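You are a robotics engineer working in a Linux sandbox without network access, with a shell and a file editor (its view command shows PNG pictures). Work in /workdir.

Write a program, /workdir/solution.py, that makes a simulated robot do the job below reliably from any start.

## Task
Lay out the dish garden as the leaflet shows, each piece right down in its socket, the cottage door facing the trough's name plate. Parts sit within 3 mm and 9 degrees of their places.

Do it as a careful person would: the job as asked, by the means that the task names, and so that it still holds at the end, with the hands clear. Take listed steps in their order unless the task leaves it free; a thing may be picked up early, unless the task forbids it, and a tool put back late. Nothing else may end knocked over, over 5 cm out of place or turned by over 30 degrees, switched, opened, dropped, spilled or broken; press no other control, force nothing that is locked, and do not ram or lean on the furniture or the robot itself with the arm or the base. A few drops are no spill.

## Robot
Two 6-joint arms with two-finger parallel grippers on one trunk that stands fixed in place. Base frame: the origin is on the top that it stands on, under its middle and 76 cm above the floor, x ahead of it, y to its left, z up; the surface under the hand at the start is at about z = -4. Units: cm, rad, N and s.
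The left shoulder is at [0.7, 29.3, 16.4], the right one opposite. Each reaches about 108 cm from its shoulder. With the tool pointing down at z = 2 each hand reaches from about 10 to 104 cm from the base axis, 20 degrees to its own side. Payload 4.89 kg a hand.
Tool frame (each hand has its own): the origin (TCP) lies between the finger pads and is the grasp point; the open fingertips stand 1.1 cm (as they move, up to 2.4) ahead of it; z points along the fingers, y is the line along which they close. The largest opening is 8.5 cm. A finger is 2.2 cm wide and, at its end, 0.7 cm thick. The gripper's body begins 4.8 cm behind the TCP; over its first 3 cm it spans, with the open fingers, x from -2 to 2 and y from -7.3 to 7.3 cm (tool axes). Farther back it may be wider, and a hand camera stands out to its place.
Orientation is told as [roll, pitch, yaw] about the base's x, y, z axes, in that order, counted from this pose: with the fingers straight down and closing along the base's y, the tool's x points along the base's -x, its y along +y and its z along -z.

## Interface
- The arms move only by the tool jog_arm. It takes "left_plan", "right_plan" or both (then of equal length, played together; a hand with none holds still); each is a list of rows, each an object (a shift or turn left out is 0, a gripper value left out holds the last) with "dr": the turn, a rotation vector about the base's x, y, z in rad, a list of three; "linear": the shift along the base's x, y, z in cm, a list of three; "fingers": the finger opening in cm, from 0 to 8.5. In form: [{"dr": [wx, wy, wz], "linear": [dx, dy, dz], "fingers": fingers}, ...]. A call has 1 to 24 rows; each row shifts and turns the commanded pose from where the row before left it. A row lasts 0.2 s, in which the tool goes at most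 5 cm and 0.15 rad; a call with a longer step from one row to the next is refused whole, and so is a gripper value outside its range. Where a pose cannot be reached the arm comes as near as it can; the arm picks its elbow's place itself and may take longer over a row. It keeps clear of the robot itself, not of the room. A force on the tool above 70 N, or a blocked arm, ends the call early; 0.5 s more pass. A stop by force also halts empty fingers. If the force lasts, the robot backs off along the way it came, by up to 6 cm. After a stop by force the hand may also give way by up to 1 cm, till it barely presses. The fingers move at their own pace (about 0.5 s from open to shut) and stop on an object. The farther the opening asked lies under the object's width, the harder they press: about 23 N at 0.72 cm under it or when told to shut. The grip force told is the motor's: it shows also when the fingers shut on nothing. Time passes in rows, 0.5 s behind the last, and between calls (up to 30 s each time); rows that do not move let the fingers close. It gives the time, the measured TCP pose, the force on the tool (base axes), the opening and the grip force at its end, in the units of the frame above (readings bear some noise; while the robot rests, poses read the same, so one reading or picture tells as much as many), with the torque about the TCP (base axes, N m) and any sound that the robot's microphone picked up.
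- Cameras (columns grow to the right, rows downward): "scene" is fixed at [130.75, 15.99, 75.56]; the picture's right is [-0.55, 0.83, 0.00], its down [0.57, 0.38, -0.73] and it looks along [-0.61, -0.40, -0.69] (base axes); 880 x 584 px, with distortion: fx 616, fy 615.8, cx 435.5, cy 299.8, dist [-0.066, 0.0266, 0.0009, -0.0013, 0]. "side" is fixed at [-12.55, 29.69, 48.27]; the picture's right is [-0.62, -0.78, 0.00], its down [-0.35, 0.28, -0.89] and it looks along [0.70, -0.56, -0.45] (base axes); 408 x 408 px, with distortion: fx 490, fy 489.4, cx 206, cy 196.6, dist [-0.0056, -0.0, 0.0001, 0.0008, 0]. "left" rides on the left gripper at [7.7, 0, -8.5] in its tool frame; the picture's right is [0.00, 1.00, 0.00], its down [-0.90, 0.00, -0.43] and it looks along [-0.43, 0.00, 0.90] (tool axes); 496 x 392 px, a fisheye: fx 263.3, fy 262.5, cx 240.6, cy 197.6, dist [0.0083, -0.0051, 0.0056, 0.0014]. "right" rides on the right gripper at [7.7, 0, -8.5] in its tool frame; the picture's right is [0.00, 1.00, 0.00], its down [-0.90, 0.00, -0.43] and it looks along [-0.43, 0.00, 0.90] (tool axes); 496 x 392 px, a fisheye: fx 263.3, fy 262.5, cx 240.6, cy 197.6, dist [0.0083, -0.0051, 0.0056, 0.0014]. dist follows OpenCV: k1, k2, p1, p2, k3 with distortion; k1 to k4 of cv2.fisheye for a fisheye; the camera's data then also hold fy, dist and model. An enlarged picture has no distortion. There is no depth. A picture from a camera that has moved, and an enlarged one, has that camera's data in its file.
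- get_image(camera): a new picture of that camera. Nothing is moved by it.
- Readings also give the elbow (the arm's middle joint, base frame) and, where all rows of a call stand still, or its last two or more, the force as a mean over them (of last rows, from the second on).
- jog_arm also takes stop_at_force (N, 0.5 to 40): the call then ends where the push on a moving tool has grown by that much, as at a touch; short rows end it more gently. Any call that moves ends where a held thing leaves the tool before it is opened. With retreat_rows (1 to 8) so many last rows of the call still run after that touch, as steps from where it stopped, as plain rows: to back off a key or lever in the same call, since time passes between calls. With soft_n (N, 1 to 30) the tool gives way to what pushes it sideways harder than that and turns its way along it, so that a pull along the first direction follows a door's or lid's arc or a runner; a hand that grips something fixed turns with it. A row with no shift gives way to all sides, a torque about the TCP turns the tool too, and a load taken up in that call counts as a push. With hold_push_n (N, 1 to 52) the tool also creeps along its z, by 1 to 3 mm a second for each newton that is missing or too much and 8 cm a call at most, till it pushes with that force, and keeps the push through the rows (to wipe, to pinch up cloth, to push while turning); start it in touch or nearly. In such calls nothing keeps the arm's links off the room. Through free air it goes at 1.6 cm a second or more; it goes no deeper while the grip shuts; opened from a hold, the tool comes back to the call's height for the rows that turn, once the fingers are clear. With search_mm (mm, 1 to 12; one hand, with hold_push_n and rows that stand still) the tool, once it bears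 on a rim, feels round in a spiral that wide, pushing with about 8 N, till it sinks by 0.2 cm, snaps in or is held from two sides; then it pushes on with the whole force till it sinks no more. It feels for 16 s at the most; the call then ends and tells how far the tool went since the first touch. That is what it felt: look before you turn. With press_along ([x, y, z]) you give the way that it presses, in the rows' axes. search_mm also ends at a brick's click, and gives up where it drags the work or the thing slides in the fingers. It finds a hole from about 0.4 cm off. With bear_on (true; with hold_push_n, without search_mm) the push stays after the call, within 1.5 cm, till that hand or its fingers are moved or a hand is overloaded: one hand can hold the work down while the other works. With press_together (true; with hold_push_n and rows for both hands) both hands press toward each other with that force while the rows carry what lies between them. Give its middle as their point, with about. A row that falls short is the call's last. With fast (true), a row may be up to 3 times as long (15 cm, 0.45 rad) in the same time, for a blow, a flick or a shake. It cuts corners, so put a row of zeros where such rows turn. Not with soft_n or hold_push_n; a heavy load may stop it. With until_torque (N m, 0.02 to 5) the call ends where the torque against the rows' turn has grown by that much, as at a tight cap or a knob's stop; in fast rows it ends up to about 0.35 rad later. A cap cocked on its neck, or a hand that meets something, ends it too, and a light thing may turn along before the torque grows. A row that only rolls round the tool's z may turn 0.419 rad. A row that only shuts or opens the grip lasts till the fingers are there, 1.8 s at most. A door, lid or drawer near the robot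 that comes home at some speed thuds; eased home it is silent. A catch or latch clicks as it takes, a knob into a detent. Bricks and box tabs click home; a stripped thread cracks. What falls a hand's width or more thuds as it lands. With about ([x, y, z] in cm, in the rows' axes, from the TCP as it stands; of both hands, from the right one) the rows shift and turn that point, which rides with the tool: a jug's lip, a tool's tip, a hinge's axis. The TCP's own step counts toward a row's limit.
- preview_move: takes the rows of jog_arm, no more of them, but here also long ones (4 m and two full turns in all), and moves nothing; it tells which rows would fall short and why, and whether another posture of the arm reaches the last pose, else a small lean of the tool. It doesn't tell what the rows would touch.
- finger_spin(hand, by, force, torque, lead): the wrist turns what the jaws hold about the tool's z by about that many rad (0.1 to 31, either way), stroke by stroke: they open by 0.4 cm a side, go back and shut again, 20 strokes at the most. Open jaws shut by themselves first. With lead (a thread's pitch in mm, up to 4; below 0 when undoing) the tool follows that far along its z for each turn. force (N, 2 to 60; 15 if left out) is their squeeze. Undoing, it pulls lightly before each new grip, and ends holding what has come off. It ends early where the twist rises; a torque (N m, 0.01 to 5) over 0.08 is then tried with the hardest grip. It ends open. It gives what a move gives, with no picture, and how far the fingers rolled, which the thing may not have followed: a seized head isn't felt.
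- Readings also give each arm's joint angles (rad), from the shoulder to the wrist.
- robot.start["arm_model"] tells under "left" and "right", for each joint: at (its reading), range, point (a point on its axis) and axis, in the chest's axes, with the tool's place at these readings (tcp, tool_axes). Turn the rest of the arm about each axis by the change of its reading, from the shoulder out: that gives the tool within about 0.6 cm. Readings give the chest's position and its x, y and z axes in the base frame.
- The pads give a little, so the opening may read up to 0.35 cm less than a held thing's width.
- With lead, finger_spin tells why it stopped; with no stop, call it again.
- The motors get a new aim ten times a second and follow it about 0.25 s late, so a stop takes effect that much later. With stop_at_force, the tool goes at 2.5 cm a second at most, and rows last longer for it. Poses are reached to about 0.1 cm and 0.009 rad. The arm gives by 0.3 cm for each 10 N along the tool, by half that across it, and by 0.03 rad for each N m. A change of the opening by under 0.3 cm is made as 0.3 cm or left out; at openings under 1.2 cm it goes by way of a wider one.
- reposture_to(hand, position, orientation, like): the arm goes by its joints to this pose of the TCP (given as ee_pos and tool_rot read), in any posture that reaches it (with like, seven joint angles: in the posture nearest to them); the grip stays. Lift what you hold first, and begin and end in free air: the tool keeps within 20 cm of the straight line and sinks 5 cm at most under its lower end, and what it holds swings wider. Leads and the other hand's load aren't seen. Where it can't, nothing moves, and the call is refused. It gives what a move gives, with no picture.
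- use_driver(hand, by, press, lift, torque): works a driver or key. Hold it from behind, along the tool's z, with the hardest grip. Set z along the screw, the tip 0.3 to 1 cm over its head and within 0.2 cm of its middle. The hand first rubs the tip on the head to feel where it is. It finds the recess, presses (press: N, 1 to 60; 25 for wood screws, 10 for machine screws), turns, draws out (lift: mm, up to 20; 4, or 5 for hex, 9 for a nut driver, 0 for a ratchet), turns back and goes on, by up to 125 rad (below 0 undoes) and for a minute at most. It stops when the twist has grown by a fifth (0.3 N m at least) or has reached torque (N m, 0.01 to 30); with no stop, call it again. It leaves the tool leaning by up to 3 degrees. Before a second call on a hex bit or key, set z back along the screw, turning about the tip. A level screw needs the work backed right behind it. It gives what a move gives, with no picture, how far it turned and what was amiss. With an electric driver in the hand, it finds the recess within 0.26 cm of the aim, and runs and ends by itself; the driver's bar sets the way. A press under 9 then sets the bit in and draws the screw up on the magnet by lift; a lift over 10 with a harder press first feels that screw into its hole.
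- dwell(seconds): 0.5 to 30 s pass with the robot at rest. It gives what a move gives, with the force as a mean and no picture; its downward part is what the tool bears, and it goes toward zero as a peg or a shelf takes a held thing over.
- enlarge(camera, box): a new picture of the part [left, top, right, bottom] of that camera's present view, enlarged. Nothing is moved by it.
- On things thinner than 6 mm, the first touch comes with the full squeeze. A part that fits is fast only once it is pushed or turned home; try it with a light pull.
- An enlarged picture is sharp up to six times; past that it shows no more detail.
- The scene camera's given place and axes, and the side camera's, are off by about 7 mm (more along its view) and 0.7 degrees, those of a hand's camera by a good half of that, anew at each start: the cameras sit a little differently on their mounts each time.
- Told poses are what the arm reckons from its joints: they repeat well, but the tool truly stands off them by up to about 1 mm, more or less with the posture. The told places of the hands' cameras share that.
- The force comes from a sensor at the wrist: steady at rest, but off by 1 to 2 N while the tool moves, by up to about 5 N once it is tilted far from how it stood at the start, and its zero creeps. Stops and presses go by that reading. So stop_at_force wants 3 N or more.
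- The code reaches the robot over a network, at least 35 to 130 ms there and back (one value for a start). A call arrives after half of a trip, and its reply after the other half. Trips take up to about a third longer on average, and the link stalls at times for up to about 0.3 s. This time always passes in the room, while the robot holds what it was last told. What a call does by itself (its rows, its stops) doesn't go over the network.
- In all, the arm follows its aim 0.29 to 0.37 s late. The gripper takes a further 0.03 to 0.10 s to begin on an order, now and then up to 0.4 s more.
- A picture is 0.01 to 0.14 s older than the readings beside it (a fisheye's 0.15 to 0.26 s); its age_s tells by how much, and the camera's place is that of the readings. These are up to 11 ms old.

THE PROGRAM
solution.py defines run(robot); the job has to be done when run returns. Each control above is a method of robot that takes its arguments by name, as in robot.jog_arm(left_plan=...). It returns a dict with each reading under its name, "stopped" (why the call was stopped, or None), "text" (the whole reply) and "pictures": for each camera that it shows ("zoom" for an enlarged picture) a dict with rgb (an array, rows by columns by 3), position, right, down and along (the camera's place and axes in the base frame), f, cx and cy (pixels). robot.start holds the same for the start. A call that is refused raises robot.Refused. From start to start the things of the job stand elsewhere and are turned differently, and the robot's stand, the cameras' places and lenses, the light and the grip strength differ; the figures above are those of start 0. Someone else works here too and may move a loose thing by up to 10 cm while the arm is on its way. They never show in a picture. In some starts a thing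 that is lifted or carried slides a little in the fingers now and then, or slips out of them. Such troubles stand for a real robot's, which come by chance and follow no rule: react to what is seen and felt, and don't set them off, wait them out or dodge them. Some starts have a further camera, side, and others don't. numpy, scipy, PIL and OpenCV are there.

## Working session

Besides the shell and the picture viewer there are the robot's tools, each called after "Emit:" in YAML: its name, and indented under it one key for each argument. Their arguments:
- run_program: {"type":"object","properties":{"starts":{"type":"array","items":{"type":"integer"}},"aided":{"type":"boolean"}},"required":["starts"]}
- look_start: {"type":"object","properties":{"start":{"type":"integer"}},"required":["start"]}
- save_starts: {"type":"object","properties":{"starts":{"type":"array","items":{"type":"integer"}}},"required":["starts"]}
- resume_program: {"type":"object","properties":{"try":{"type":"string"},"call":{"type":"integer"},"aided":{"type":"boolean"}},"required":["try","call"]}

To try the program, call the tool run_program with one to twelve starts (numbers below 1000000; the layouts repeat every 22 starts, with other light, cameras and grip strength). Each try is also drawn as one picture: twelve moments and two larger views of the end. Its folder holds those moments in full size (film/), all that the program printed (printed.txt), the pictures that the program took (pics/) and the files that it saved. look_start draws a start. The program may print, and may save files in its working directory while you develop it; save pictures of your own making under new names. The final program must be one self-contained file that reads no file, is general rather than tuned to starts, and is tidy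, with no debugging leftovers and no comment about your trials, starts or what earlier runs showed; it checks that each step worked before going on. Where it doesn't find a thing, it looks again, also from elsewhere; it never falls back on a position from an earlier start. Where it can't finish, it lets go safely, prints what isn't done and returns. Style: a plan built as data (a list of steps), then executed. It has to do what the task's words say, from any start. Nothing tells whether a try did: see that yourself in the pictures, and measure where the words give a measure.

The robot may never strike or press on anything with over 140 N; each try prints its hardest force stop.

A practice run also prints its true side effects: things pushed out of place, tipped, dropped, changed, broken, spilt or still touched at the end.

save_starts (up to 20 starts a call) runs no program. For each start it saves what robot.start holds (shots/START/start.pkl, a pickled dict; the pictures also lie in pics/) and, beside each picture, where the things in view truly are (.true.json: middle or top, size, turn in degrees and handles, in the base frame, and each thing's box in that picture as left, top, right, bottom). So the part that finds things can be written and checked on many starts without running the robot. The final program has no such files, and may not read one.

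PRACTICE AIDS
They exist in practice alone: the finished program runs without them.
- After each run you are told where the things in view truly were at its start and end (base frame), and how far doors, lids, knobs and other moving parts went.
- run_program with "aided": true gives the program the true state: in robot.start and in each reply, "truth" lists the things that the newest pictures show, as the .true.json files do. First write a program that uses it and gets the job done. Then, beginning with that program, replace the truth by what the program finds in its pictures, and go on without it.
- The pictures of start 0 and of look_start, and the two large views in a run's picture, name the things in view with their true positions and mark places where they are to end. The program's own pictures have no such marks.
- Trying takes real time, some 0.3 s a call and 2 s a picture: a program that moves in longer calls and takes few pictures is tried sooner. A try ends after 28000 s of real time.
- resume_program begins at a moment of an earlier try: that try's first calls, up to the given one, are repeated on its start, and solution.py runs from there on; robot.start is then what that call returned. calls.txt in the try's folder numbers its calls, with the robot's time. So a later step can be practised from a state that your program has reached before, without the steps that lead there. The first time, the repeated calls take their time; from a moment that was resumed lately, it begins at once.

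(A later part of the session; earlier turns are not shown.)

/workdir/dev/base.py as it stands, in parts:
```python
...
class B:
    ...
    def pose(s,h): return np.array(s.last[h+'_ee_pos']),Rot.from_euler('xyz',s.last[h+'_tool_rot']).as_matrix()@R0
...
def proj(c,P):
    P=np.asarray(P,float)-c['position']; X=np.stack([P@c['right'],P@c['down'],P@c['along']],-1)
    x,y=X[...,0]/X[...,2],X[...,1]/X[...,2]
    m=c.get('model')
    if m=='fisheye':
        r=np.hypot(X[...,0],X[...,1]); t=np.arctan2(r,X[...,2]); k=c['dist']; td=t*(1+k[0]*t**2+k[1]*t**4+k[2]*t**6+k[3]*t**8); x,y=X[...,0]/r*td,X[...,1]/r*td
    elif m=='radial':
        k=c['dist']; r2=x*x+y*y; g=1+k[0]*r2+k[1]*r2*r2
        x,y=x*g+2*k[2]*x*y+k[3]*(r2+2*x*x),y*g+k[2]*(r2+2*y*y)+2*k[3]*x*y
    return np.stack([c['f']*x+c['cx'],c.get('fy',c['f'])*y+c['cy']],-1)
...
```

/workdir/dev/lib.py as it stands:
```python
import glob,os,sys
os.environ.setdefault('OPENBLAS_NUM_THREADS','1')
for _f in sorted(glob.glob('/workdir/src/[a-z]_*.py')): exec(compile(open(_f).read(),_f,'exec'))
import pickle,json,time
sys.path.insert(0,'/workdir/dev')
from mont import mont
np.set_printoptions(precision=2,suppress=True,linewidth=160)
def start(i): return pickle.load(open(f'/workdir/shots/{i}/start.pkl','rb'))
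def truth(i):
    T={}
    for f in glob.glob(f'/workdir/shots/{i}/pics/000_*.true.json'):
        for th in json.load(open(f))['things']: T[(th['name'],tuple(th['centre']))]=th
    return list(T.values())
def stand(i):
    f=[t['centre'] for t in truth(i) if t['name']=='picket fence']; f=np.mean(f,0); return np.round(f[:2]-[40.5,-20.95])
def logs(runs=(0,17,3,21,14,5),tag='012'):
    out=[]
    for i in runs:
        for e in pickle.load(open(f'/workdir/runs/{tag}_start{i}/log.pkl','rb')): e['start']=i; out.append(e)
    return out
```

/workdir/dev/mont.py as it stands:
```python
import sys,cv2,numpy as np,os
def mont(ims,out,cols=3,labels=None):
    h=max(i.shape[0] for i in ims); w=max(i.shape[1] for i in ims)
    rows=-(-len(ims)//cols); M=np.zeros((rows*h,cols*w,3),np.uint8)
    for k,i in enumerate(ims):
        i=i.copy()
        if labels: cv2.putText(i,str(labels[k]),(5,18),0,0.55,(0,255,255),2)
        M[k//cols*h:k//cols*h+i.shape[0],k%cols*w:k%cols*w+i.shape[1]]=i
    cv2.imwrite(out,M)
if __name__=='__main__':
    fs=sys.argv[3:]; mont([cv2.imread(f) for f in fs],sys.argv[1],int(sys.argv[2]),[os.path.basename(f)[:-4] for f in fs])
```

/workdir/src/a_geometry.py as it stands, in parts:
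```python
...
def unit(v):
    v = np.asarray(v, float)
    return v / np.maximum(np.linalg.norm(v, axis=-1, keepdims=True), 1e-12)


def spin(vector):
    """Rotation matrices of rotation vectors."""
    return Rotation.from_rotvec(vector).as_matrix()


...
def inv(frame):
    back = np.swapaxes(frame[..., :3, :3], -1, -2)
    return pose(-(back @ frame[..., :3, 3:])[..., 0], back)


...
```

View /workdir/v/b.png

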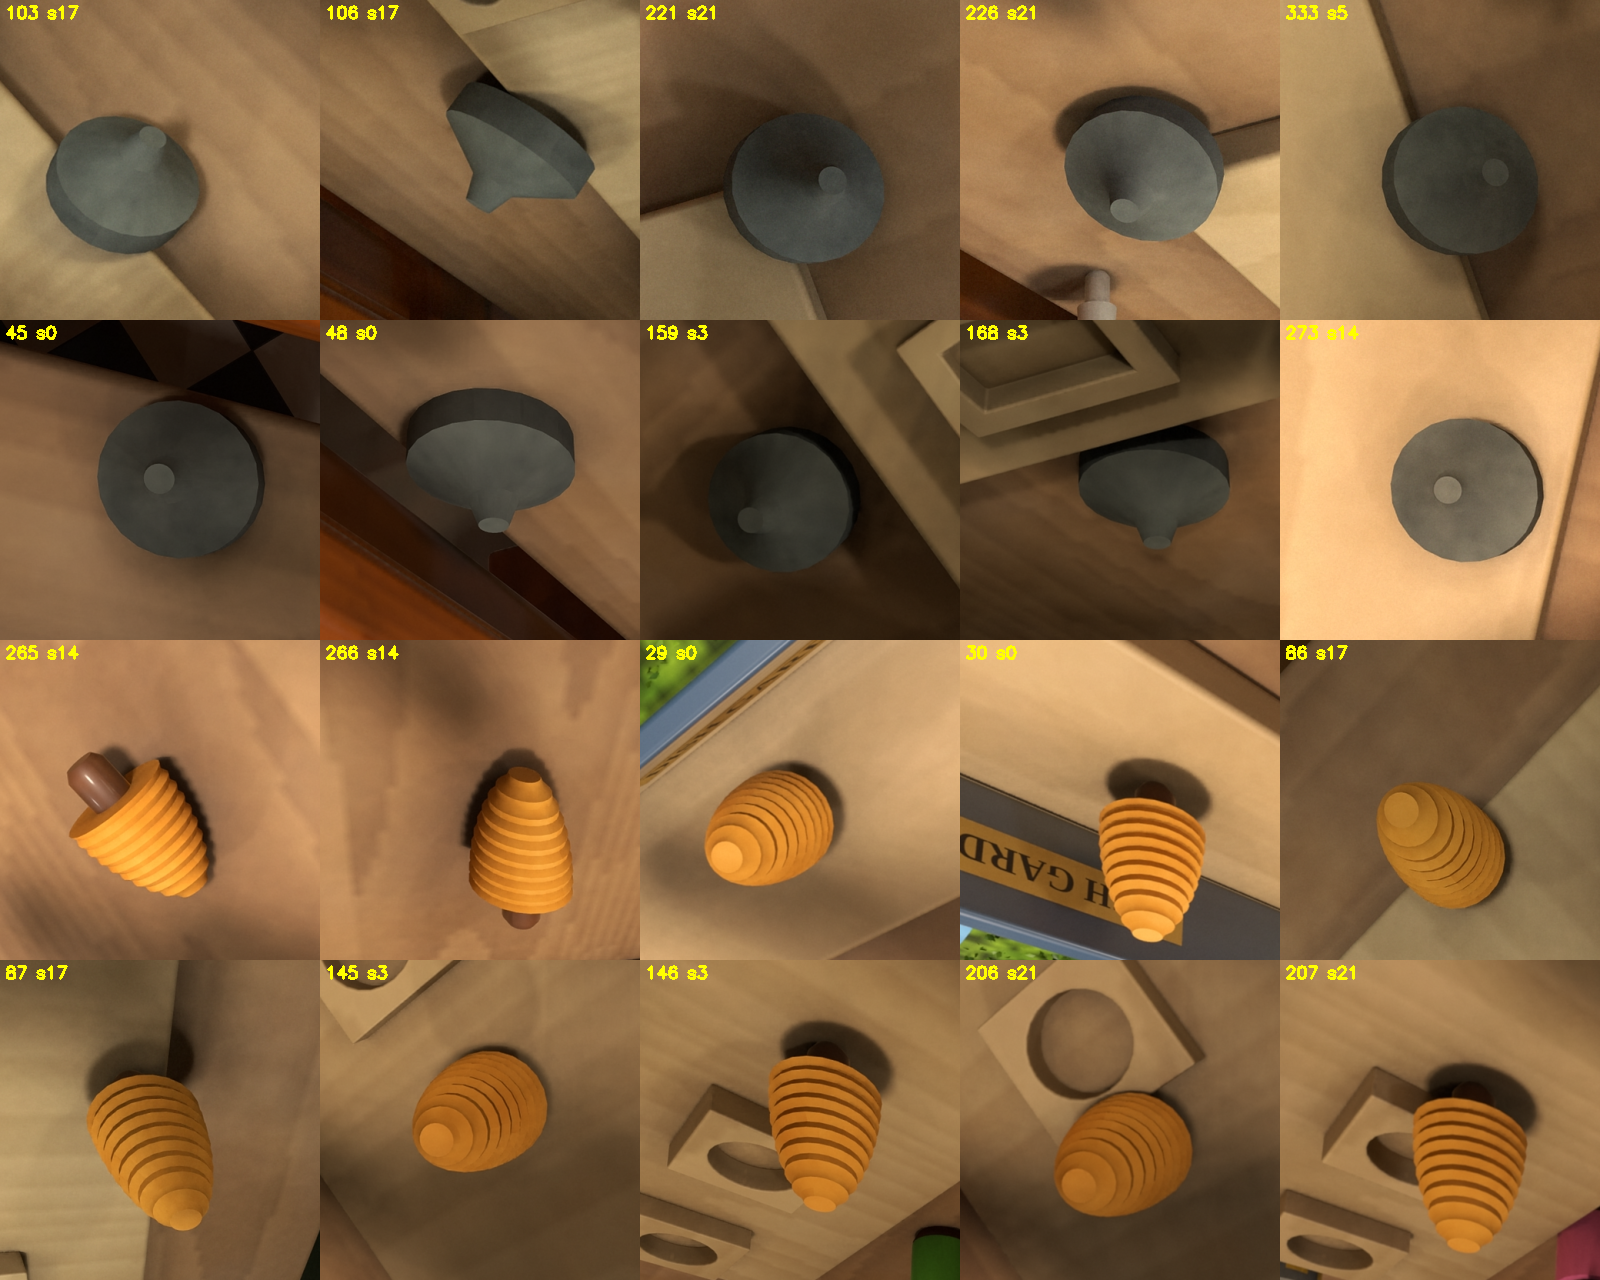

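View /workdir/v/c.png

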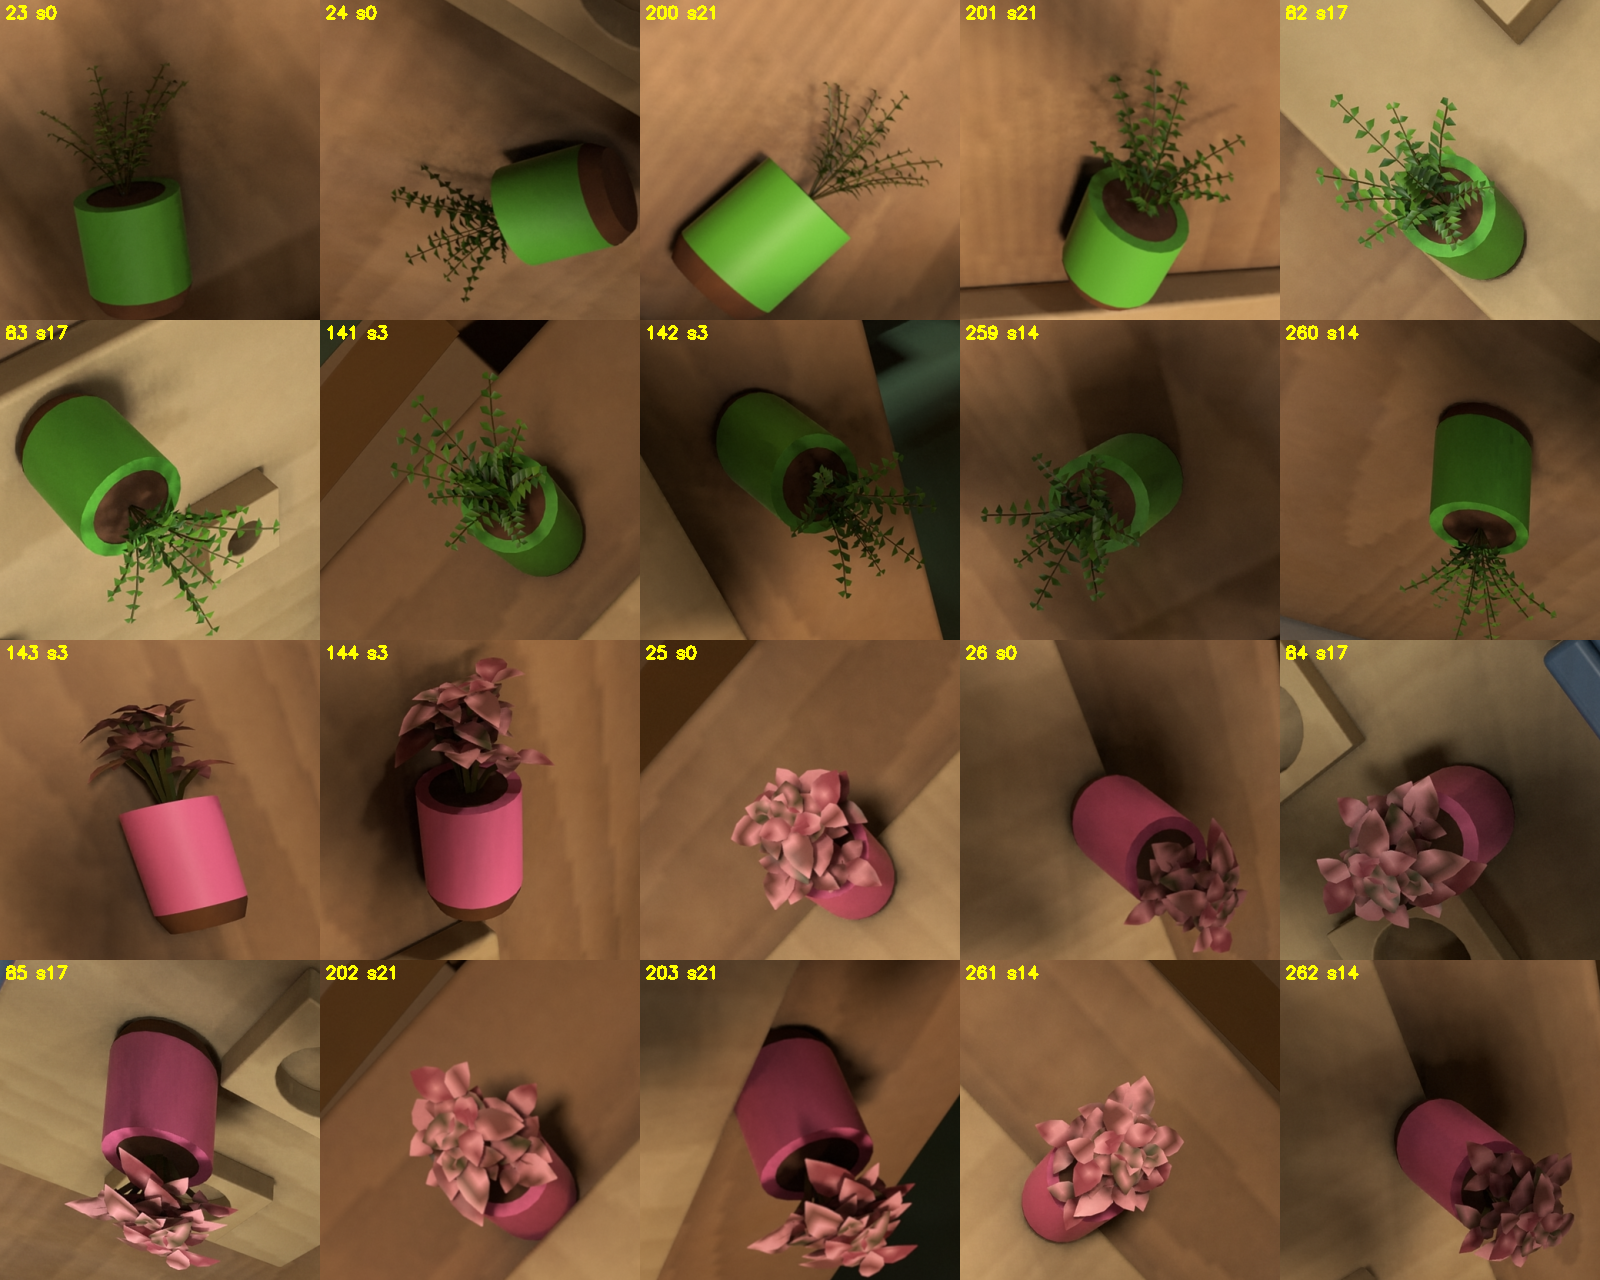

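View /workdir/v/a.png

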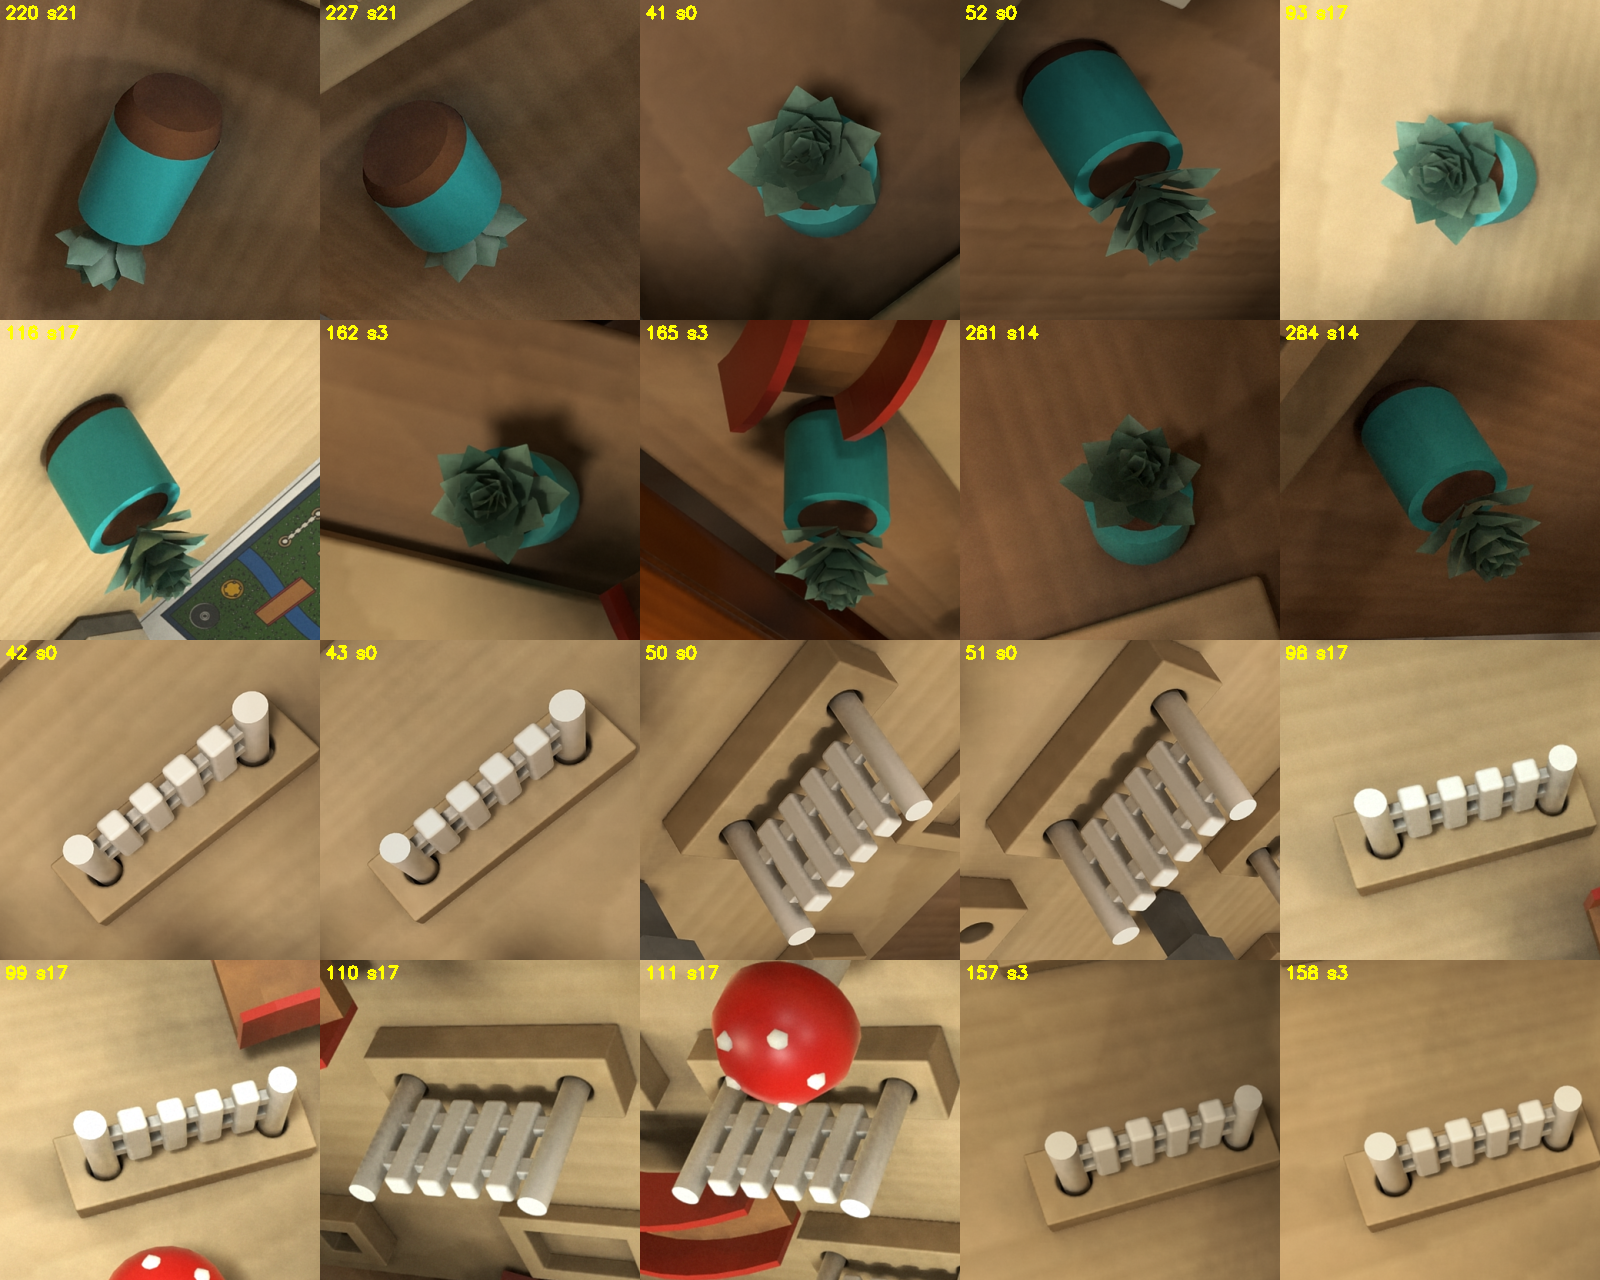

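```bash
cd /workdir; cat > dev/t9.py <<'E'
from lib import *
L=logs()
a=L[22]['pic']['rgb'][60:300,100:400,::-1]; b=L[32]['pic']['rgb'][40:280,20:320,::-1]
ims=[cv2.resize(x,None,fx=2.6,fy=2.6,interpolation=cv2.INTER_CUBIC) for x in(a,b)]
t=[e for e in L if e['start']==0 and isinstance(e['tag'],tuple)]
ims+=[cv2.resize(e['pic']['rgb'][...,::-1],(780,int(780*e['pic']['rgb'].shape[0]/e['pic']['rgb'].shape[1]))) for e in (t[0],t[2])]
print([(e['box'],e['pic']['rgb'].shape) for e in t])
mont(ims,'v/a.png',2)
E
python3 dev/t9.py
```

```text
[([np.float64(396.63081301725856), np.float64(146.44167684818618), np.float64(690.966403152582), np.float64(345.3736542985035)], (580, 880, 3)), ([np.float64(300.0432697027996), np.float64(203.4008945066692), np.float64(644.9461186193225), np.float64(462.6622520177573)], (580, 880, 3)), ([np.float64(163.32156034959462), np.float64(281.70529333030925), np.float64(577.5573701050532), np.float64(583.0)], (580, 880, 3))]
```

View /workdir/v/a.png

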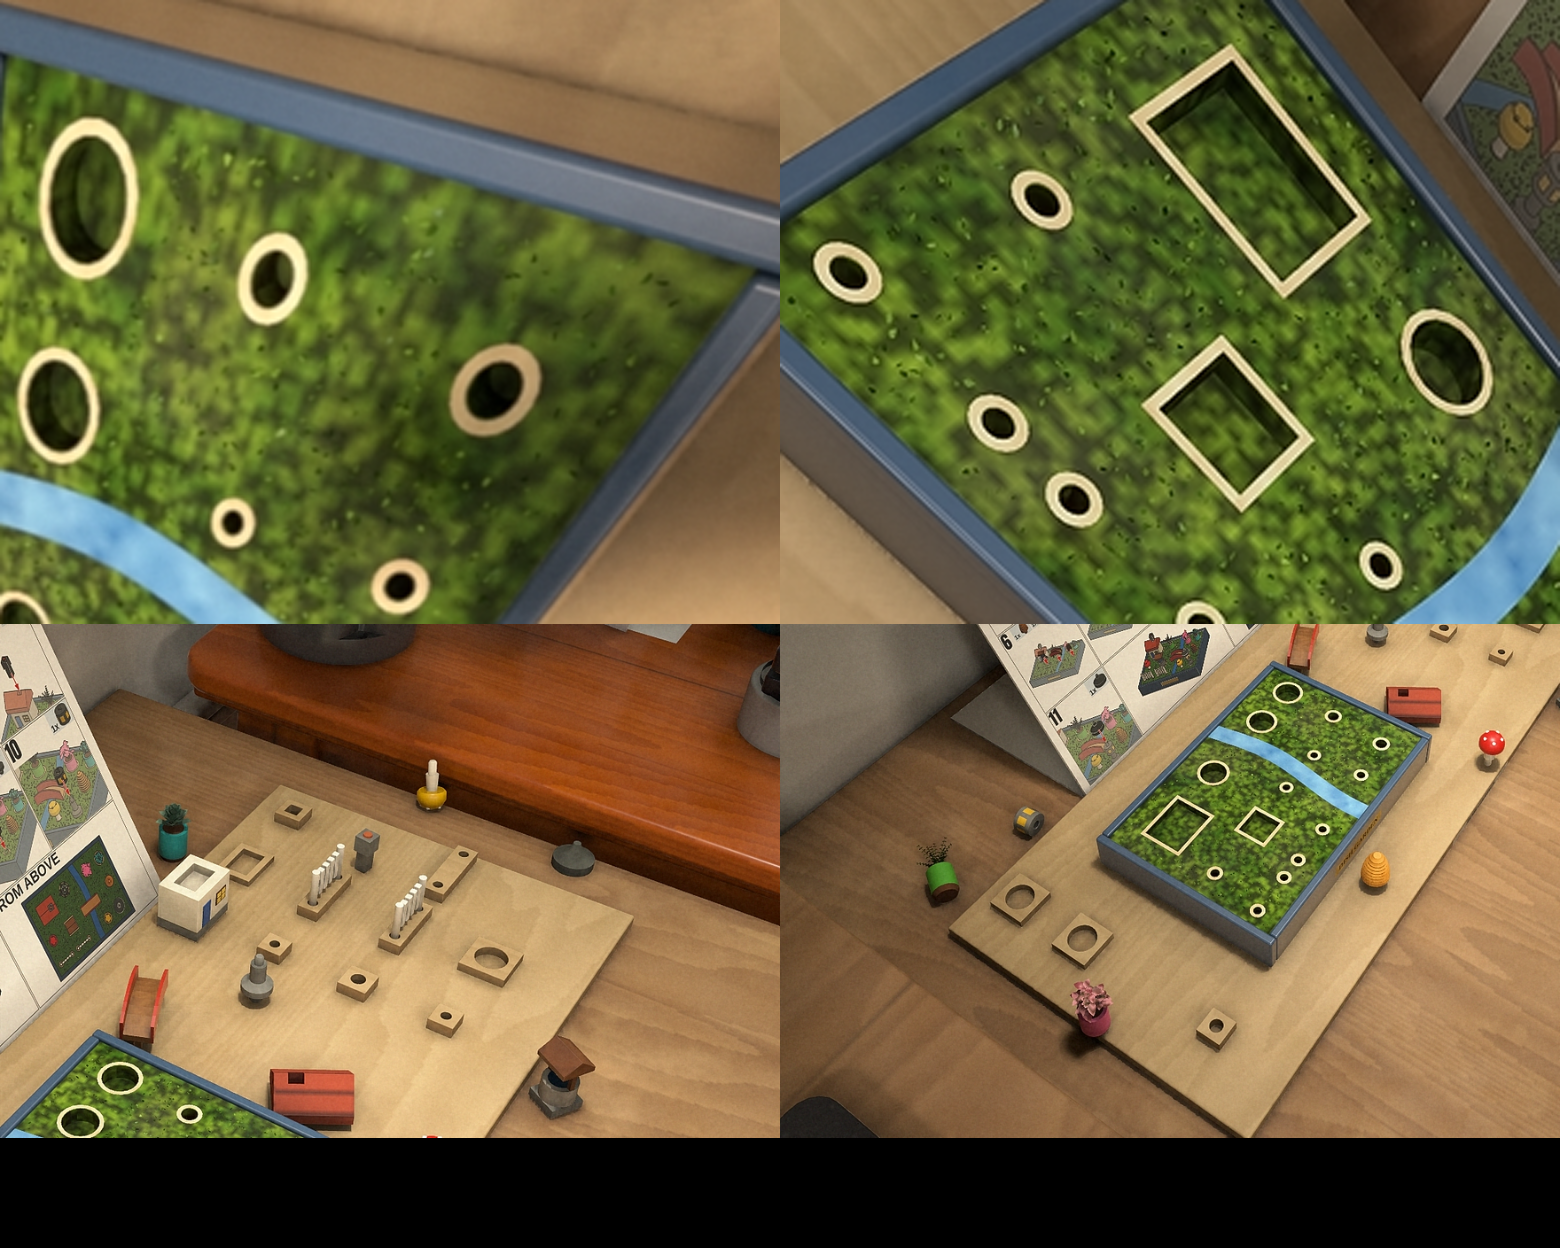

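```bash
cd /workdir; cat > src/d_shapes.py <<'E'
# ---------------------------------------------------------------- shapes

Part = namedtuple("Part", "paint corners")


def lathe(paint, profile, at=(0, 0), sides=24):
    """A convex part turned about an upright axis; the profile lists (radius, z)."""
    angles = np.arange(sides) * 2 * np.pi / sides
    return Part(paint, np.array([[at[0] + r * np.cos(a), at[1] + r * np.sin(a), z] for r, z in profile for a in angles]))


def stack(paint, profile, at=(0, 0)):
    """A convex part through level rectangles; the profile lists (half length, half width, z)."""
    return Part(paint, np.array([[at[0] + i * x, at[1] + j * y, z] for x, y, z in profile for i in (-1, 1) for j in (-1, 1)]))


def cuboid(paint, xs, ys, zs):
    return Part(paint, np.array([[x, y, z] for x in xs for y in ys for z in zs], float))


def arch(paint, half_span, ys, zs, rise, segments=6):
    """A bowed beam along x, as a row of convex parts; zs are its bottom and top at the ends."""
    xs = np.linspace(-half_span, half_span, segments + 1)
    return [Part(paint, np.array([[x, y, z + rise * (1 - (x / half_span) ** 2)] for x in ends for y in ys for z in zs]))
            for ends in zip(xs, xs[1:])]


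class Shape:
    """A rigid thing made of painted convex parts."""

    def __init__(self, parts):
        self.parts = parts
        self.corners = np.vstack([part.corners for part in parts])
        planes, ends, faces, first = [], [], [], 0
        for part in parts:
            hull = ConvexHull(part.corners)
            planes.append(hull.equations[np.unique(hull.equations.round(4) + 0.0, axis=0, return_index=True)[1]])
            face, corner = np.nonzero(hull.neighbors > np.arange(len(hull.neighbors))[:, None])
            pair = np.stack([hull.equations[face], hull.equations[hull.neighbors[face, corner]]], axis=1)
            bent = np.sum(pair[:, 0, :3] * pair[:, 1, :3], axis=1) < 0.9999
            ends.append(first + hull.simplices[face[:, None], (corner[:, None] + [1, 2]) % 3][bent])
            faces.append(pair[bent])
            first += len(part.corners)
        self.planes = np.vstack(planes).astype(np.float32)
        self.bounds = np.cumsum([0] + [len(group) for group in planes])
        self.ends, self.faces = np.vstack(ends), np.vstack(faces)
        self.sharp = np.sum(self.faces[:, 0, :3] * self.faces[:, 1, :3], axis=1) < np.cos(0.45)
        self.paints = np.array([PAINT_NAMES.index(part.paint) for part in parts])
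        self.middle = (self.corners.min(0) + self.corners.max(0)) / 2
        self.radius = np.linalg.norm(self.corners - self.middle, axis=1).max()

    def cast(self, origin, rays, swell=0.0):
        """How far each ray goes till it meets the shape, and the part that it meets (-1 for none)."""
        slope = self.planes[:, :3] @ rays.T.astype(np.float32)
        slope[slope == 0] = 1e-9
        reach = (swell - self.planes[:, 3] - self.planes[:, :3] @ origin).astype(np.float32)[:, None] / slope
        enters, leaves = np.where(slope < 0, reach, 0), np.where(slope > 0, reach, np.inf)
        spans = list(zip(self.bounds, self.bounds[1:]))
        enter = np.array([enters[a:b].max(0) for a, b in spans])
        enter[enter >= np.array([leaves[a:b].min(0) for a, b in spans])] = np.inf
        depth = enter.min(0)
        return depth, np.where(np.isfinite(depth), enter.argmin(0), -1)

    def normals(self, points, parts):
        """Outward normals at points on the surface of these parts."""
        heights = points @ self.planes[:, :3].T + self.planes[:, 3]
        index = np.arange(len(self.planes))
        own = (index >= self.bounds[parts, None]) & (index < self.bounds[parts + 1, None])
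        return self.planes[np.where(own, heights, -np.inf).argmax(1), :3]

    def distance(self, points):
        """About the signed distance of points from the shape; never more than the true one."""
        heights = self.planes[:, :3] @ points.reshape(-1, 3).T.astype(np.float32) + self.planes[:, 3:]
        nearest = np.min([heights[a:b].max(0) for a, b in zip(self.bounds, self.bounds[1:])], axis=0)
        return nearest.reshape(points.shape[:-1])

    def outline(self, eye, spacing):
        """Spots on the creases and contours that face the eye, as (edges, shares along them)."""
        facing = self.faces[..., :3] @ eye + self.faces[..., 3] > 0
        edges = np.flatnonzero(np.where(self.sharp, facing.any(1), facing[:, 0] != facing[:, 1]))
        lengths = np.linalg.norm(np.diff(self.corners[self.ends[edges]], axis=1)[:, 0], axis=1)
        total = np.cumsum(lengths)
        along = np.arange(spacing / 2, total[-1], spacing)
        which = np.searchsorted(total, along)
        return edges[which], 1 - (total[which] - along) / lengths[which]

    def spots(self, edges, shares):
        """The points of such spots, and the directions of their edges."""
        a, b = self.corners[self.ends[edges, 0]], self.corners[self.ends[edges, 1]]
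        return a + shares[:, None] * (b - a), unit(b - a)
E
cat > dev/models.py <<'E'
# parametric versions of the shapes, for fitting their dimensions
def cottage(p):
    return [stack('stone',[(p.hx-p.ch,p.hy-p.ch,0),(p.hx,p.hy,p.cz),(p.hx,p.hy,p.base)]),
            stack('plaster',[(p.hx,p.hy,p.base),(p.hx,p.hy,p.top)]),
            stack('recess',[(p.rx,p.ry,p.top-0.1),(p.rx,p.ry,p.top+0.005)]),
            cuboid('blue',(p.d0,p.d1),(p.hy-0.1,p.hy+0.02),(p.dz0,p.dz1)),
            cuboid('amber',(p.w0,p.w1),(p.hy-0.1,p.hy+0.02),(p.wz0,p.wz1))]
def roof(p):
    k=(p.top-p.eave)/p.hy
    return [stack('brick',[(p.tx-.15,p.ty-.15,0),(p.tx,p.ty,.2),(p.tx,p.ty,p.t)]),
            stack('brick',[(p.hx,p.hy,p.t),(p.hx,p.hy,p.eave),(p.hx,0,p.top)]),
            stack('flue',[(p.h,p.h,p.top-k*p.h-0.1),(p.h,p.h,p.top-k*p.h+0.006),(p.h,0,p.top+0.006)],(p.cx,0))]
def chimney(p):
    return [stack('stone',[(p.h-.12,p.h-.12,0),(p.h,p.h,.2),(p.h,p.h,p.z1)]),stack('stone',[(p.b,p.b,p.z1),(p.b,p.b,p.z2)]),
            lathe('clay',[(p.r,p.z2),(p.r,p.top)],sides=12)]
def toadstool(paint):
    def f(p):
        return [lathe('white',[(p.r-.09,0),(p.r,.17),(p.r,p.z1)],sides=16),lathe('white',[(p.s0,p.z1),(p.s1,p.z2)],sides=16),
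                lathe(paint,[(p.c0,p.z2),(p.c1,p.z3),(p.c2,p.z3+.4),(p.c3,p.z3+.75),(0.3,p.top)])]
    return f
def well(p):
    return [stack('stone',[(p.h-p.ch,p.h-p.ch,0),(p.h,p.h,p.cz),(p.h,p.h,p.z1)]),lathe('stone',[(p.r,p.z1),(p.r,p.z2)]),
            lathe('water',[(p.ri,p.z2-.1),(p.ri,p.z2+.005)],sides=16),
            *[stack('timber',[(p.ph,p.ph,p.z2),(p.ph,p.ph,p.z3)],(s*p.px,0)) for s in(-1,1)],
            stack('timber',[(p.rx,p.ry,p.z3),(p.rx,0,p.top)])]
def bridge(p):
    return [*[lathe('soil',[(p.r-.09,0),(p.r,.17),(p.r,p.z0+p.rise*.4)],(s*p.px,0),12) for s in(-1,1)],
            *arch('deck',p.hx,(-p.yi,p.yi),(p.z0,p.zd),p.rise),
            *arch('rail',p.hx,(p.yi,p.yo),(p.z0,p.z1),p.rise),*arch('rail',p.hx,(-p.yo,-p.yi),(p.z0,p.z1),p.rise)]
def post(p):
    return [lathe('stone',[(p.r-p.ch,0),(p.r,.25),(p.r,p.z1)],sides=16),lathe('stone',[(p.d,p.z1),(p.d,p.z2),(p.s,p.z3)]),
            lathe('stone',[(p.s,p.z3),(p.s,p.z4)],sides=16),lathe('stone',[(p.t,p.z4),(p.t,p.top-.2),(p.t-.11,p.top)],sides=16)]
def firebox(p):
    return [lathe('stone',[(p.r,0),(p.r,p.z1)]),lathe('panes',[(p.r+.01,p.w0),(p.r+.01,p.w1)]),
            lathe('stone',[(p.t,p.z1),(p.t,p.top-.2),(p.t-.11,p.top)],sides=16),lathe('bore',[(p.h,-.005),(p.h,.1)],sides=16)]
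def cap(p):
    return [lathe('slate',[(p.r,0),(p.r,p.z1),(p.n,p.z2)]),lathe('slate',[(p.n,p.z2),(p.t,p.top)],sides=16)]
def beehive(p):
    return [lathe('soil',[(p.r-.12,0),(p.r,.25),(p.r,p.z1)],sides=16),
            lathe('straw',[(p.r0,p.z1),(p.r1,p.z1+.8),(p.r2,p.z1+1.6),(p.r3,p.z1+2.3),(p.r4,p.top)])]
def plug(paint):
    def f(p):
        return [lathe('soil',[(p.r0,0),(p.r,p.z1)]),lathe(paint,[(p.r,p.z1),(p.r,p.z2)]),lathe('soil',[(p.ri,p.z2-.1),(p.ri,p.z2+.005)],sides=16)]
    return f
def fence(p):
    return [*[lathe('white',[(p.r,0),(p.r,p.top)],(s*p.px,0),16) for s in(-1,1)],
            *[stack('white',[(p.w,p.t,p.z0),(p.w,p.t,p.z1)],(s*p.step,0)) for s in(-1.5,-.5,.5,1.5)],
            *[stack('white',[(p.px,p.rt,z-p.rh),(p.px,p.rt,z+p.rh)]) for z in(p.ra,p.rb)]]
PLUG=dict(r0=.95,r=1.2,z1=.5,z2=3.0,ri=.9)
TOAD=dict(r=.33,z1=1.3,s0=.52,s1=.47,z2=2.7,c0=1.15,c1=1.25,z3=3.15,c2=1.12,c3=.8,top=4.2)
MODELS={'cottage':(cottage,dict(hx=2.3,hy=1.8,ch=.25,cz=.3,base=.9,top=4.2,rx=1.45,ry=.95,d0=-1.6,d1=-.4,dz0=.95,dz1=3.0,w0=.5,w1=1.7,wz0=2.0,wz1=3.2)),
 'cottage roof':(roof,dict(tx=1.35,ty=.85,t=.7,hx=2.7,hy=2.2,eave=1.5,top=3.3,h=.58,cx=-1.4)),
 'cottage chimney':(chimney,dict(h=.5,z1=1.8,b=.7,z2=3.25,r=.38,top=3.4)),
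 'red':(toadstool('red'),dict(TOAD)),'yellow':(toadstool('yellow'),dict(TOAD)),
 'wishing well':(well,dict(h=1.3,ch=.2,cz=.3,z1=.9,r=1.25,z2=2.4,ri=.88,ph=.17,px=1.05,z3=4.1,rx=1.5,ry=1.2,top=5.3)),
 'garden bridge':(bridge,dict(r=.3,px=2.4,hx=3.1,yi=1.0,yo=1.2,z0=1.2,zd=1.6,z1=2.8,rise=1.0)),
 'lantern post':(post,dict(r=.5,ch=.15,z1=1.2,d=1.2,z2=1.7,z3=2.0,s=.6,z4=3.6,t=.35,top=4.3)),
 'lantern firebox':(firebox,dict(r=1.15,z1=1.8,w0=.45,w1=1.4,t=.32,top=2.4,h=.43)),
 'lantern roof':(cap,dict(r=1.7,z1=.8,n=.45,z2=1.7,t=.3,top=2.2)),
 'straw beehive':(beehive,dict(r=.45,z1=1.1,r0=1.3,r1=1.25,r2=1.08,r3=.8,r4=.35,top=4.1)),
 'plug fern':(plug('lime'),dict(PLUG)),'plug nerve plant':(plug('pink'),dict(PLUG)),'plug echeveria':(plug('teal'),dict(PLUG)),
 'picket fence':(fence,dict(r=.3,px=2.0,top=4.0,w=.25,t=.25,z0=1.5,z1=3.7,step=.8,rt=.12,rh=.15,ra=2.0,rb=3.1))}
SOCK={'ech':(68.5,-24.4),'nerve':(73.4,-24.3),'fern':(81.4,-24.45),'hive':(68.75,-18.7),'b0':(74.2,-17.6),'b1':(79.0,-17.6),'red':(90.4,-17.6),'post':(69.4,-12.9),'yel':(73.9,-12.6),
 'f0':(81.3,-12.3),'f1':(85.3,-12.3),'f2':(87.5,-12.35),'f3':(91.5,-12.35),'cot':(88.1,-23.5),'well':(84.1,-17.15)}
E
cat > dev/cal0.py <<'E'
# ring centres by blob fitting, bundle adjustment of hand cameras and socket places
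from lib import *
exec(open('/workdir/dev/models.py').read())
from base import proj,ray,onz
L=logs(); names=list(SOCK); P0=np.array([[*SOCK[n],0.2] for n in names])
obs=[]
for k,e in enumerate(L):
    if e['tag']!='trough': continue
    c=e['pic']; st=np.r_[stand(e['start']),0]; im=c['rgb'].astype(np.float32)
    # rectify
    S=20; xs=np.arange(62,97,1/S)+st[0]; ys=np.arange(-32,-6,1/S)+st[1]
    G=np.stack([*np.meshgrid(xs,ys),np.full((len(ys),len(xs)),.2)],-1); uv=proj(c,G).astype(np.float32)
    R=cv2.remap(im,uv[...,0],uv[...,1],cv2.INTER_LINEAR)
    m=((R[...,0]>R[...,1]*0.98)&(R[...,2]>R[...,1]*.5)&(R[...,0]>70)).astype(np.uint8)
    cs,h=cv2.findContours(m,cv2.RETR_CCOMP,cv2.CHAIN_APPROX_NONE)
    for cn,hh in zip(cs,h[0]):
        a=cv2.contourArea(cn)/S/S
        if hh[3]>=0 or hh[2]<0 or not .6<a<30: continue
        M=cv2.moments(cn); p=np.array([xs[0]+M['m10']/M['m00']/S,ys[0]+M['m01']/M['m00']/S,.2])
        d=np.linalg.norm(P0+st-p,axis=1); j=d.argmin()
        inner=cv2.contourArea(cs[hh[2]])/S/S
        if d[j]<1.2: obs.append((k,j,proj(c,p),a,inner,cv2.minAreaRect(cn)[1]))
print(len(obs))
keys=sorted({(L[o[0]]['start'],L[o[0]]['cam']) for o in obs})
def eye(c): return pose(c['position'],Rotation.from_matrix(np.c_[c['right'],c['down'],c['along']]).as_matrix())
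E_=np.array([eye(L[o[0]]['pic']) for o in obs]); K=np.array([keys.index((L[o[0]]['start'],L[o[0]]['cam'])) for o in obs]); J=np.array([o[1] for o in obs])
UV=np.array([o[2] for o in obs]); F=np.array([[L[o[0]]['pic'][x] for x in('f','cx','cy')] for o in obs]); ST=np.array([np.r_[stand(L[o[0]]['start']),0] for o in obs])
def res(x,full=False):
    P=np.c_[x[:30].reshape(15,2),np.full(15,x[30])]; cal=x[33:].reshape(-1,6)
    T=E_@pose(cal[:,:3],spin(cal[:,3:]))[K]; V=(inv(T)@np.c_[P[J]+ST,np.ones(len(J))][...,None])[:,:3,0]
    r=(V[:,:2]/V[:,2:]*F[:,:1]+F[:,1:]+x[31:33]-UV)*V[:,2:]/F[:,:1]
    if full: return r
    return np.r_[r.ravel()/.05,(cal/[.4,.4,.4,.008,.008,.008]).ravel(),x[31:33]/.01]
s=least_squares(res,np.r_[P0[:,:2].ravel(),.2,0,0,np.zeros(6*len(keys))],loss='soft_l1'); x=s.x
r=res(x,True); print('rms',r.std(0),'z',x[30],x[31:33])
np.set_printoptions(precision=3)
for j,n in enumerate(names):
    o=[o for o in obs if o[1]==j]; print(n,x[2*j:2*j+2],len(o),'r out',np.sqrt(np.median([a[3] for a in o])/np.pi).round(2),'in',np.sqrt(np.median([a[4] for a in o])/np.pi).round(2),np.median([sorted(a[5]) for a in o],0)/20)
for k,c in zip(keys,x[33:].reshape(-1,6)): print(k,c)
V=np.array([o[0] for o in obs])
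print('per view mean',np.array([np.linalg.norm(r[V==v].mean(0)) for v in np.unique(V)]),'\nwithin',np.array([r[V==v].std(0).max() for v in np.unique(V)]))
pickle.dump({k:pose(c[:3],spin(c[3:])) for k,c in zip(keys,x[33:].reshape(-1,6))},open('/workdir/dev/cal0.pkl','wb'))
E
python3 dev/cal0.py
```

```text
581
rms [0.12 0.13] z 0.6474776871354501 [-0. -0.]
ech [ 68.998 -24.832] 33 r out 1.54 in 1.24 [3.05 3.1 ]
nerve [ 73.808 -24.742] 36 r out 1.55 in 1.23 [3.081 3.111]
fern [ 81.771 -24.772] 37 r out 1.56 in 1.24 [3.1  3.13]
hive [ 69.232 -19.261] 35 r out 0.84 in 0.53 [1.662 1.7  ]
b0 [ 74.63  -18.043] 41 r out 0.67 in 0.33 [1.3  1.35]
b1 [ 79.394 -18.083] 40 r out 0.66 in 0.33 [1.3  1.35]
red [ 90.781 -17.883] 37 r out 0.71 in 0.38 [1.4  1.45]
post [ 69.72  -13.437] 40 r out 0.84 in 0.52 [1.65  1.699]
yel [ 74.214 -13.08 ] 41 r out 0.7 in 0.37 [1.386 1.431]
f0 [ 81.628 -12.684] 42 r out 0.65 in 0.33 [1.3 1.3]
f1 [ 85.611 -12.708] 40 r out 0.69 in 0.33 [1.35 1.4 ]
f2 [ 87.778 -12.7  ] 46 r out 0.68 in 0.34 [1.35  1.383]
f3 [ 91.791 -12.703] 40 r out 0.67 in 0.34 [1.3  1.35]
cot [ 88.469 -23.765] 36 r out 2.73 in 2.33 [4.428 5.45 ]
well [ 84.496 -17.579] 37 r out 1.88 in 1.51 [3.35 3.4 ]
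(0, 'left') [-0.078  0.279  0.904  0.006 -0.004  0.001]
(0, 'right') [ 0.133 -0.29  -0.782  0.001 -0.001  0.007]
(3, 'left') [ 0.035 -0.325 -1.011 -0.006  0.002 -0.003]
(3, 'right') [-0.035  0.205  0.068 -0.005 -0.001  0.003]
(5, 'left') [-0.167 -0.278 -0.289 -0.007  0.005 -0.002]
(5, 'right') [ 0.048 -0.059 -0.279  0.008 -0.009  0.006]
(14, 'left') [ 0.401  0.247 -0.69  -0.001 -0.002  0.   ]
(14, 'right') [-0.092 -0.256 -0.9   -0.003  0.002  0.006]
(17, 'left') [-0.093  0.505 -0.387  0.01   0.005 -0.001]
(17, 'right') [ 0.237 -0.602  0.672 -0.001  0.012  0.002]
(21, 'left') [ 0.169 -0.165  0.131  0.003 -0.002 -0.002]
(21, 'right') [-0.065 -0.598  0.387  0.001 -0.004  0.001]
per view mean [0.02  0.013 1.483 0.394 0.037 0.029 0.028 0.039 0.023 0.257 0.051 0.05  0.085 0.025 0.057 0.138 0.023 0.186 0.021 0.023 0.01  0.036 0.011 0.056 0.026 0.109
 0.033 0.048 0.043 0.012 0.016 0.091 0.003 1.661 0.024 0.118 0.054 0.059 0.027 0.033 0.017 0.081 0.04  0.102 0.043 0.041] 
within [0.016 0.014 0.    0.695 0.033 0.027 0.022 0.025 0.014 0.479 0.032 0.039 0.035 0.025 0.019 0.024 0.026 0.021 0.016 0.015 0.009 0.021 0.019 0.02  0.016 0.409
 0.012 0.021 0.043 0.009 0.014 0.007 0.012 0.    0.02  0.028 0.03  0.022 0.015 0.013 0.014 0.02  0.017 0.028 0.021 0.023]
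```

```bash
cd /workdir; python3 - <<'E'
p='dev/cal0.py'; s=open(p).read()
s=s.replace("P0=np.array([[*SOCK[n],0.2] for n in names])","P0=np.array([[SOCK[n][0]+.38,SOCK[n][1]-.42,0.6] for n in names]); RO=[1.55,1.55,1.55,.84,.67,.67,.71,.84,.71,.67,.67,.67,.67,2.73,1.88]")
s=s.replace(",.2)],-1)",",.6)],-1)").replace("/S,.2])","/S,.6])")
s=s.replace("d=np.linalg.norm(P0+st-p,axis=1); j=d.argmin()","d=np.linalg.norm(P0+st-p,axis=1)+10*(abs(np.sqrt(a/np.pi)/RO-1)>.12); j=d.argmin()")
s=s.replace("if d[j]<1.2:","if d[j]<1.5:").replace("loss='soft_l1'","loss='cauchy'").replace("[.4,.4,.4,.008,.008,.008]","[.25,.25,.5,.005,.005,.005]")
s=s.replace("s=least_squares(res,np.r_[P0[:,:2].ravel(),.2,0,0,np.zeros(6*len(keys))],loss='cauchy'); x=s.x","""x=least_squares(res,np.r_[P0[:,:2].ravel(),.6,0,0,np.zeros(6*len(keys))],loss='soft_l1').x
for th in(.3,.15):
    good=np.linalg.norm(res(x,True),axis=1)<th; obs=[o for o,g in zip(obs,good) if g]; E_,K,J,UV,F,ST=[a[good] for a in(E_,K,J,UV,F,ST)]; x=least_squares(res,x).x; print(len(obs))""")
s=s.replace("x[31:33]/.01]","x[31:33]/1]")
open(p,'w').write(s)
E
python3 dev/cal0.py
```

```text
672
672
657
rms [0.04 0.04] z 0.6706982820392867 [-1.19 -0.21]
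ech [ 69.005 -24.828] 43 r out 1.53 in 1.21 [3.05 3.05]
nerve [ 73.808 -24.734] 45 r out 1.54 in 1.21 [3.076 3.076]
fern [ 81.772 -24.764] 46 r out 1.54 in 1.22 [3.081 3.1  ]
hive [ 69.229 -19.26 ] 41 r out 0.84 in 0.52 [1.655 1.697]
b0 [ 74.623 -18.039] 43 r out 0.66 in 0.33 [1.3  1.35]
b1 [ 79.386 -18.075] 42 r out 0.66 in 0.33 [1.3  1.35]
red [ 90.782 -17.869] 44 r out 0.71 in 0.37 [1.4   1.431]
post [ 69.711 -13.439] 44 r out 0.83 in 0.52 [1.65  1.677]
yel [ 74.201 -13.077] 43 r out 0.7 in 0.37 [1.379 1.4  ]
f0 [ 81.617 -12.676] 41 r out 0.65 in 0.33 [1.3 1.3]
f1 [ 85.598 -12.686] 41 r out 0.68 in 0.33 [1.35  1.364]
f2 [ 87.781 -12.686] 45 r out 0.67 in 0.33 [1.344 1.36 ]
f3 [ 91.79  -12.684] 46 r out 0.66 in 0.34 [1.3   1.302]
cot [ 88.472 -23.753] 46 r out 2.71 in 2.3 [4.4  5.35]
well [ 84.493 -17.565] 47 r out 1.86 in 1.48 [3.35  3.361]
(0, 'left') [-0.275 -0.085  0.942 -0.007 -0.002  0.002]
(0, 'right') [ 0.06  -0.295 -0.828  0.001 -0.001  0.007]
(3, 'left') [-0.012 -0.322 -1.03  -0.006  0.001 -0.003]
(3, 'right') [-0.019  0.301  0.043 -0.001 -0.004  0.002]
(5, 'left') [-0.233 -0.28  -0.304 -0.007  0.004 -0.003]
(5, 'right') [-0.006 -0.027 -0.288  0.009 -0.01   0.005]
(14, 'left') [ 0.383  0.206 -0.706 -0.003 -0.004 -0.   ]
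(14, 'right') [-0.166 -0.345 -0.846 -0.005  0.001  0.004]
(17, 'left') [-0.128  0.462 -0.4    0.008  0.003 -0.001]
(17, 'right') [ 0.23  -0.531  0.66   0.001  0.009  0.   ]
(21, 'left') [ 0.109 -0.171  0.103  0.003 -0.003 -0.002]
(21, 'right') [-0.135 -0.455  0.43   0.007 -0.004 -0.001]
per view mean [0.023 0.006 0.028 0.03  0.011 0.024 0.033 0.045 0.029 0.036 0.029 0.043 0.057 0.055 0.079 0.03  0.063 0.106 0.024 0.204 0.019 0.013 0.018 0.028 0.012 0.023
 0.048 0.055 0.036 0.034 0.042 0.021 0.041 0.025 0.026 0.07  0.037 0.095 0.056 0.055 0.042 0.042 0.018 0.061 0.049 0.078 0.051 0.045] 
within [0.016 0.015 0.019 0.015 0.019 0.015 0.029 0.028 0.028 0.018 0.017 0.019 0.023 0.019 0.037 0.019 0.018 0.026 0.031 0.023 0.014 0.02  0.007 0.012 0.015 0.021
 0.015 0.016 0.015 0.015 0.035 0.012 0.039 0.026 0.029 0.022 0.013 0.013 0.028 0.014 0.016 0.014 0.013 0.016 0.019 0.03  0.023 0.02 ]
```

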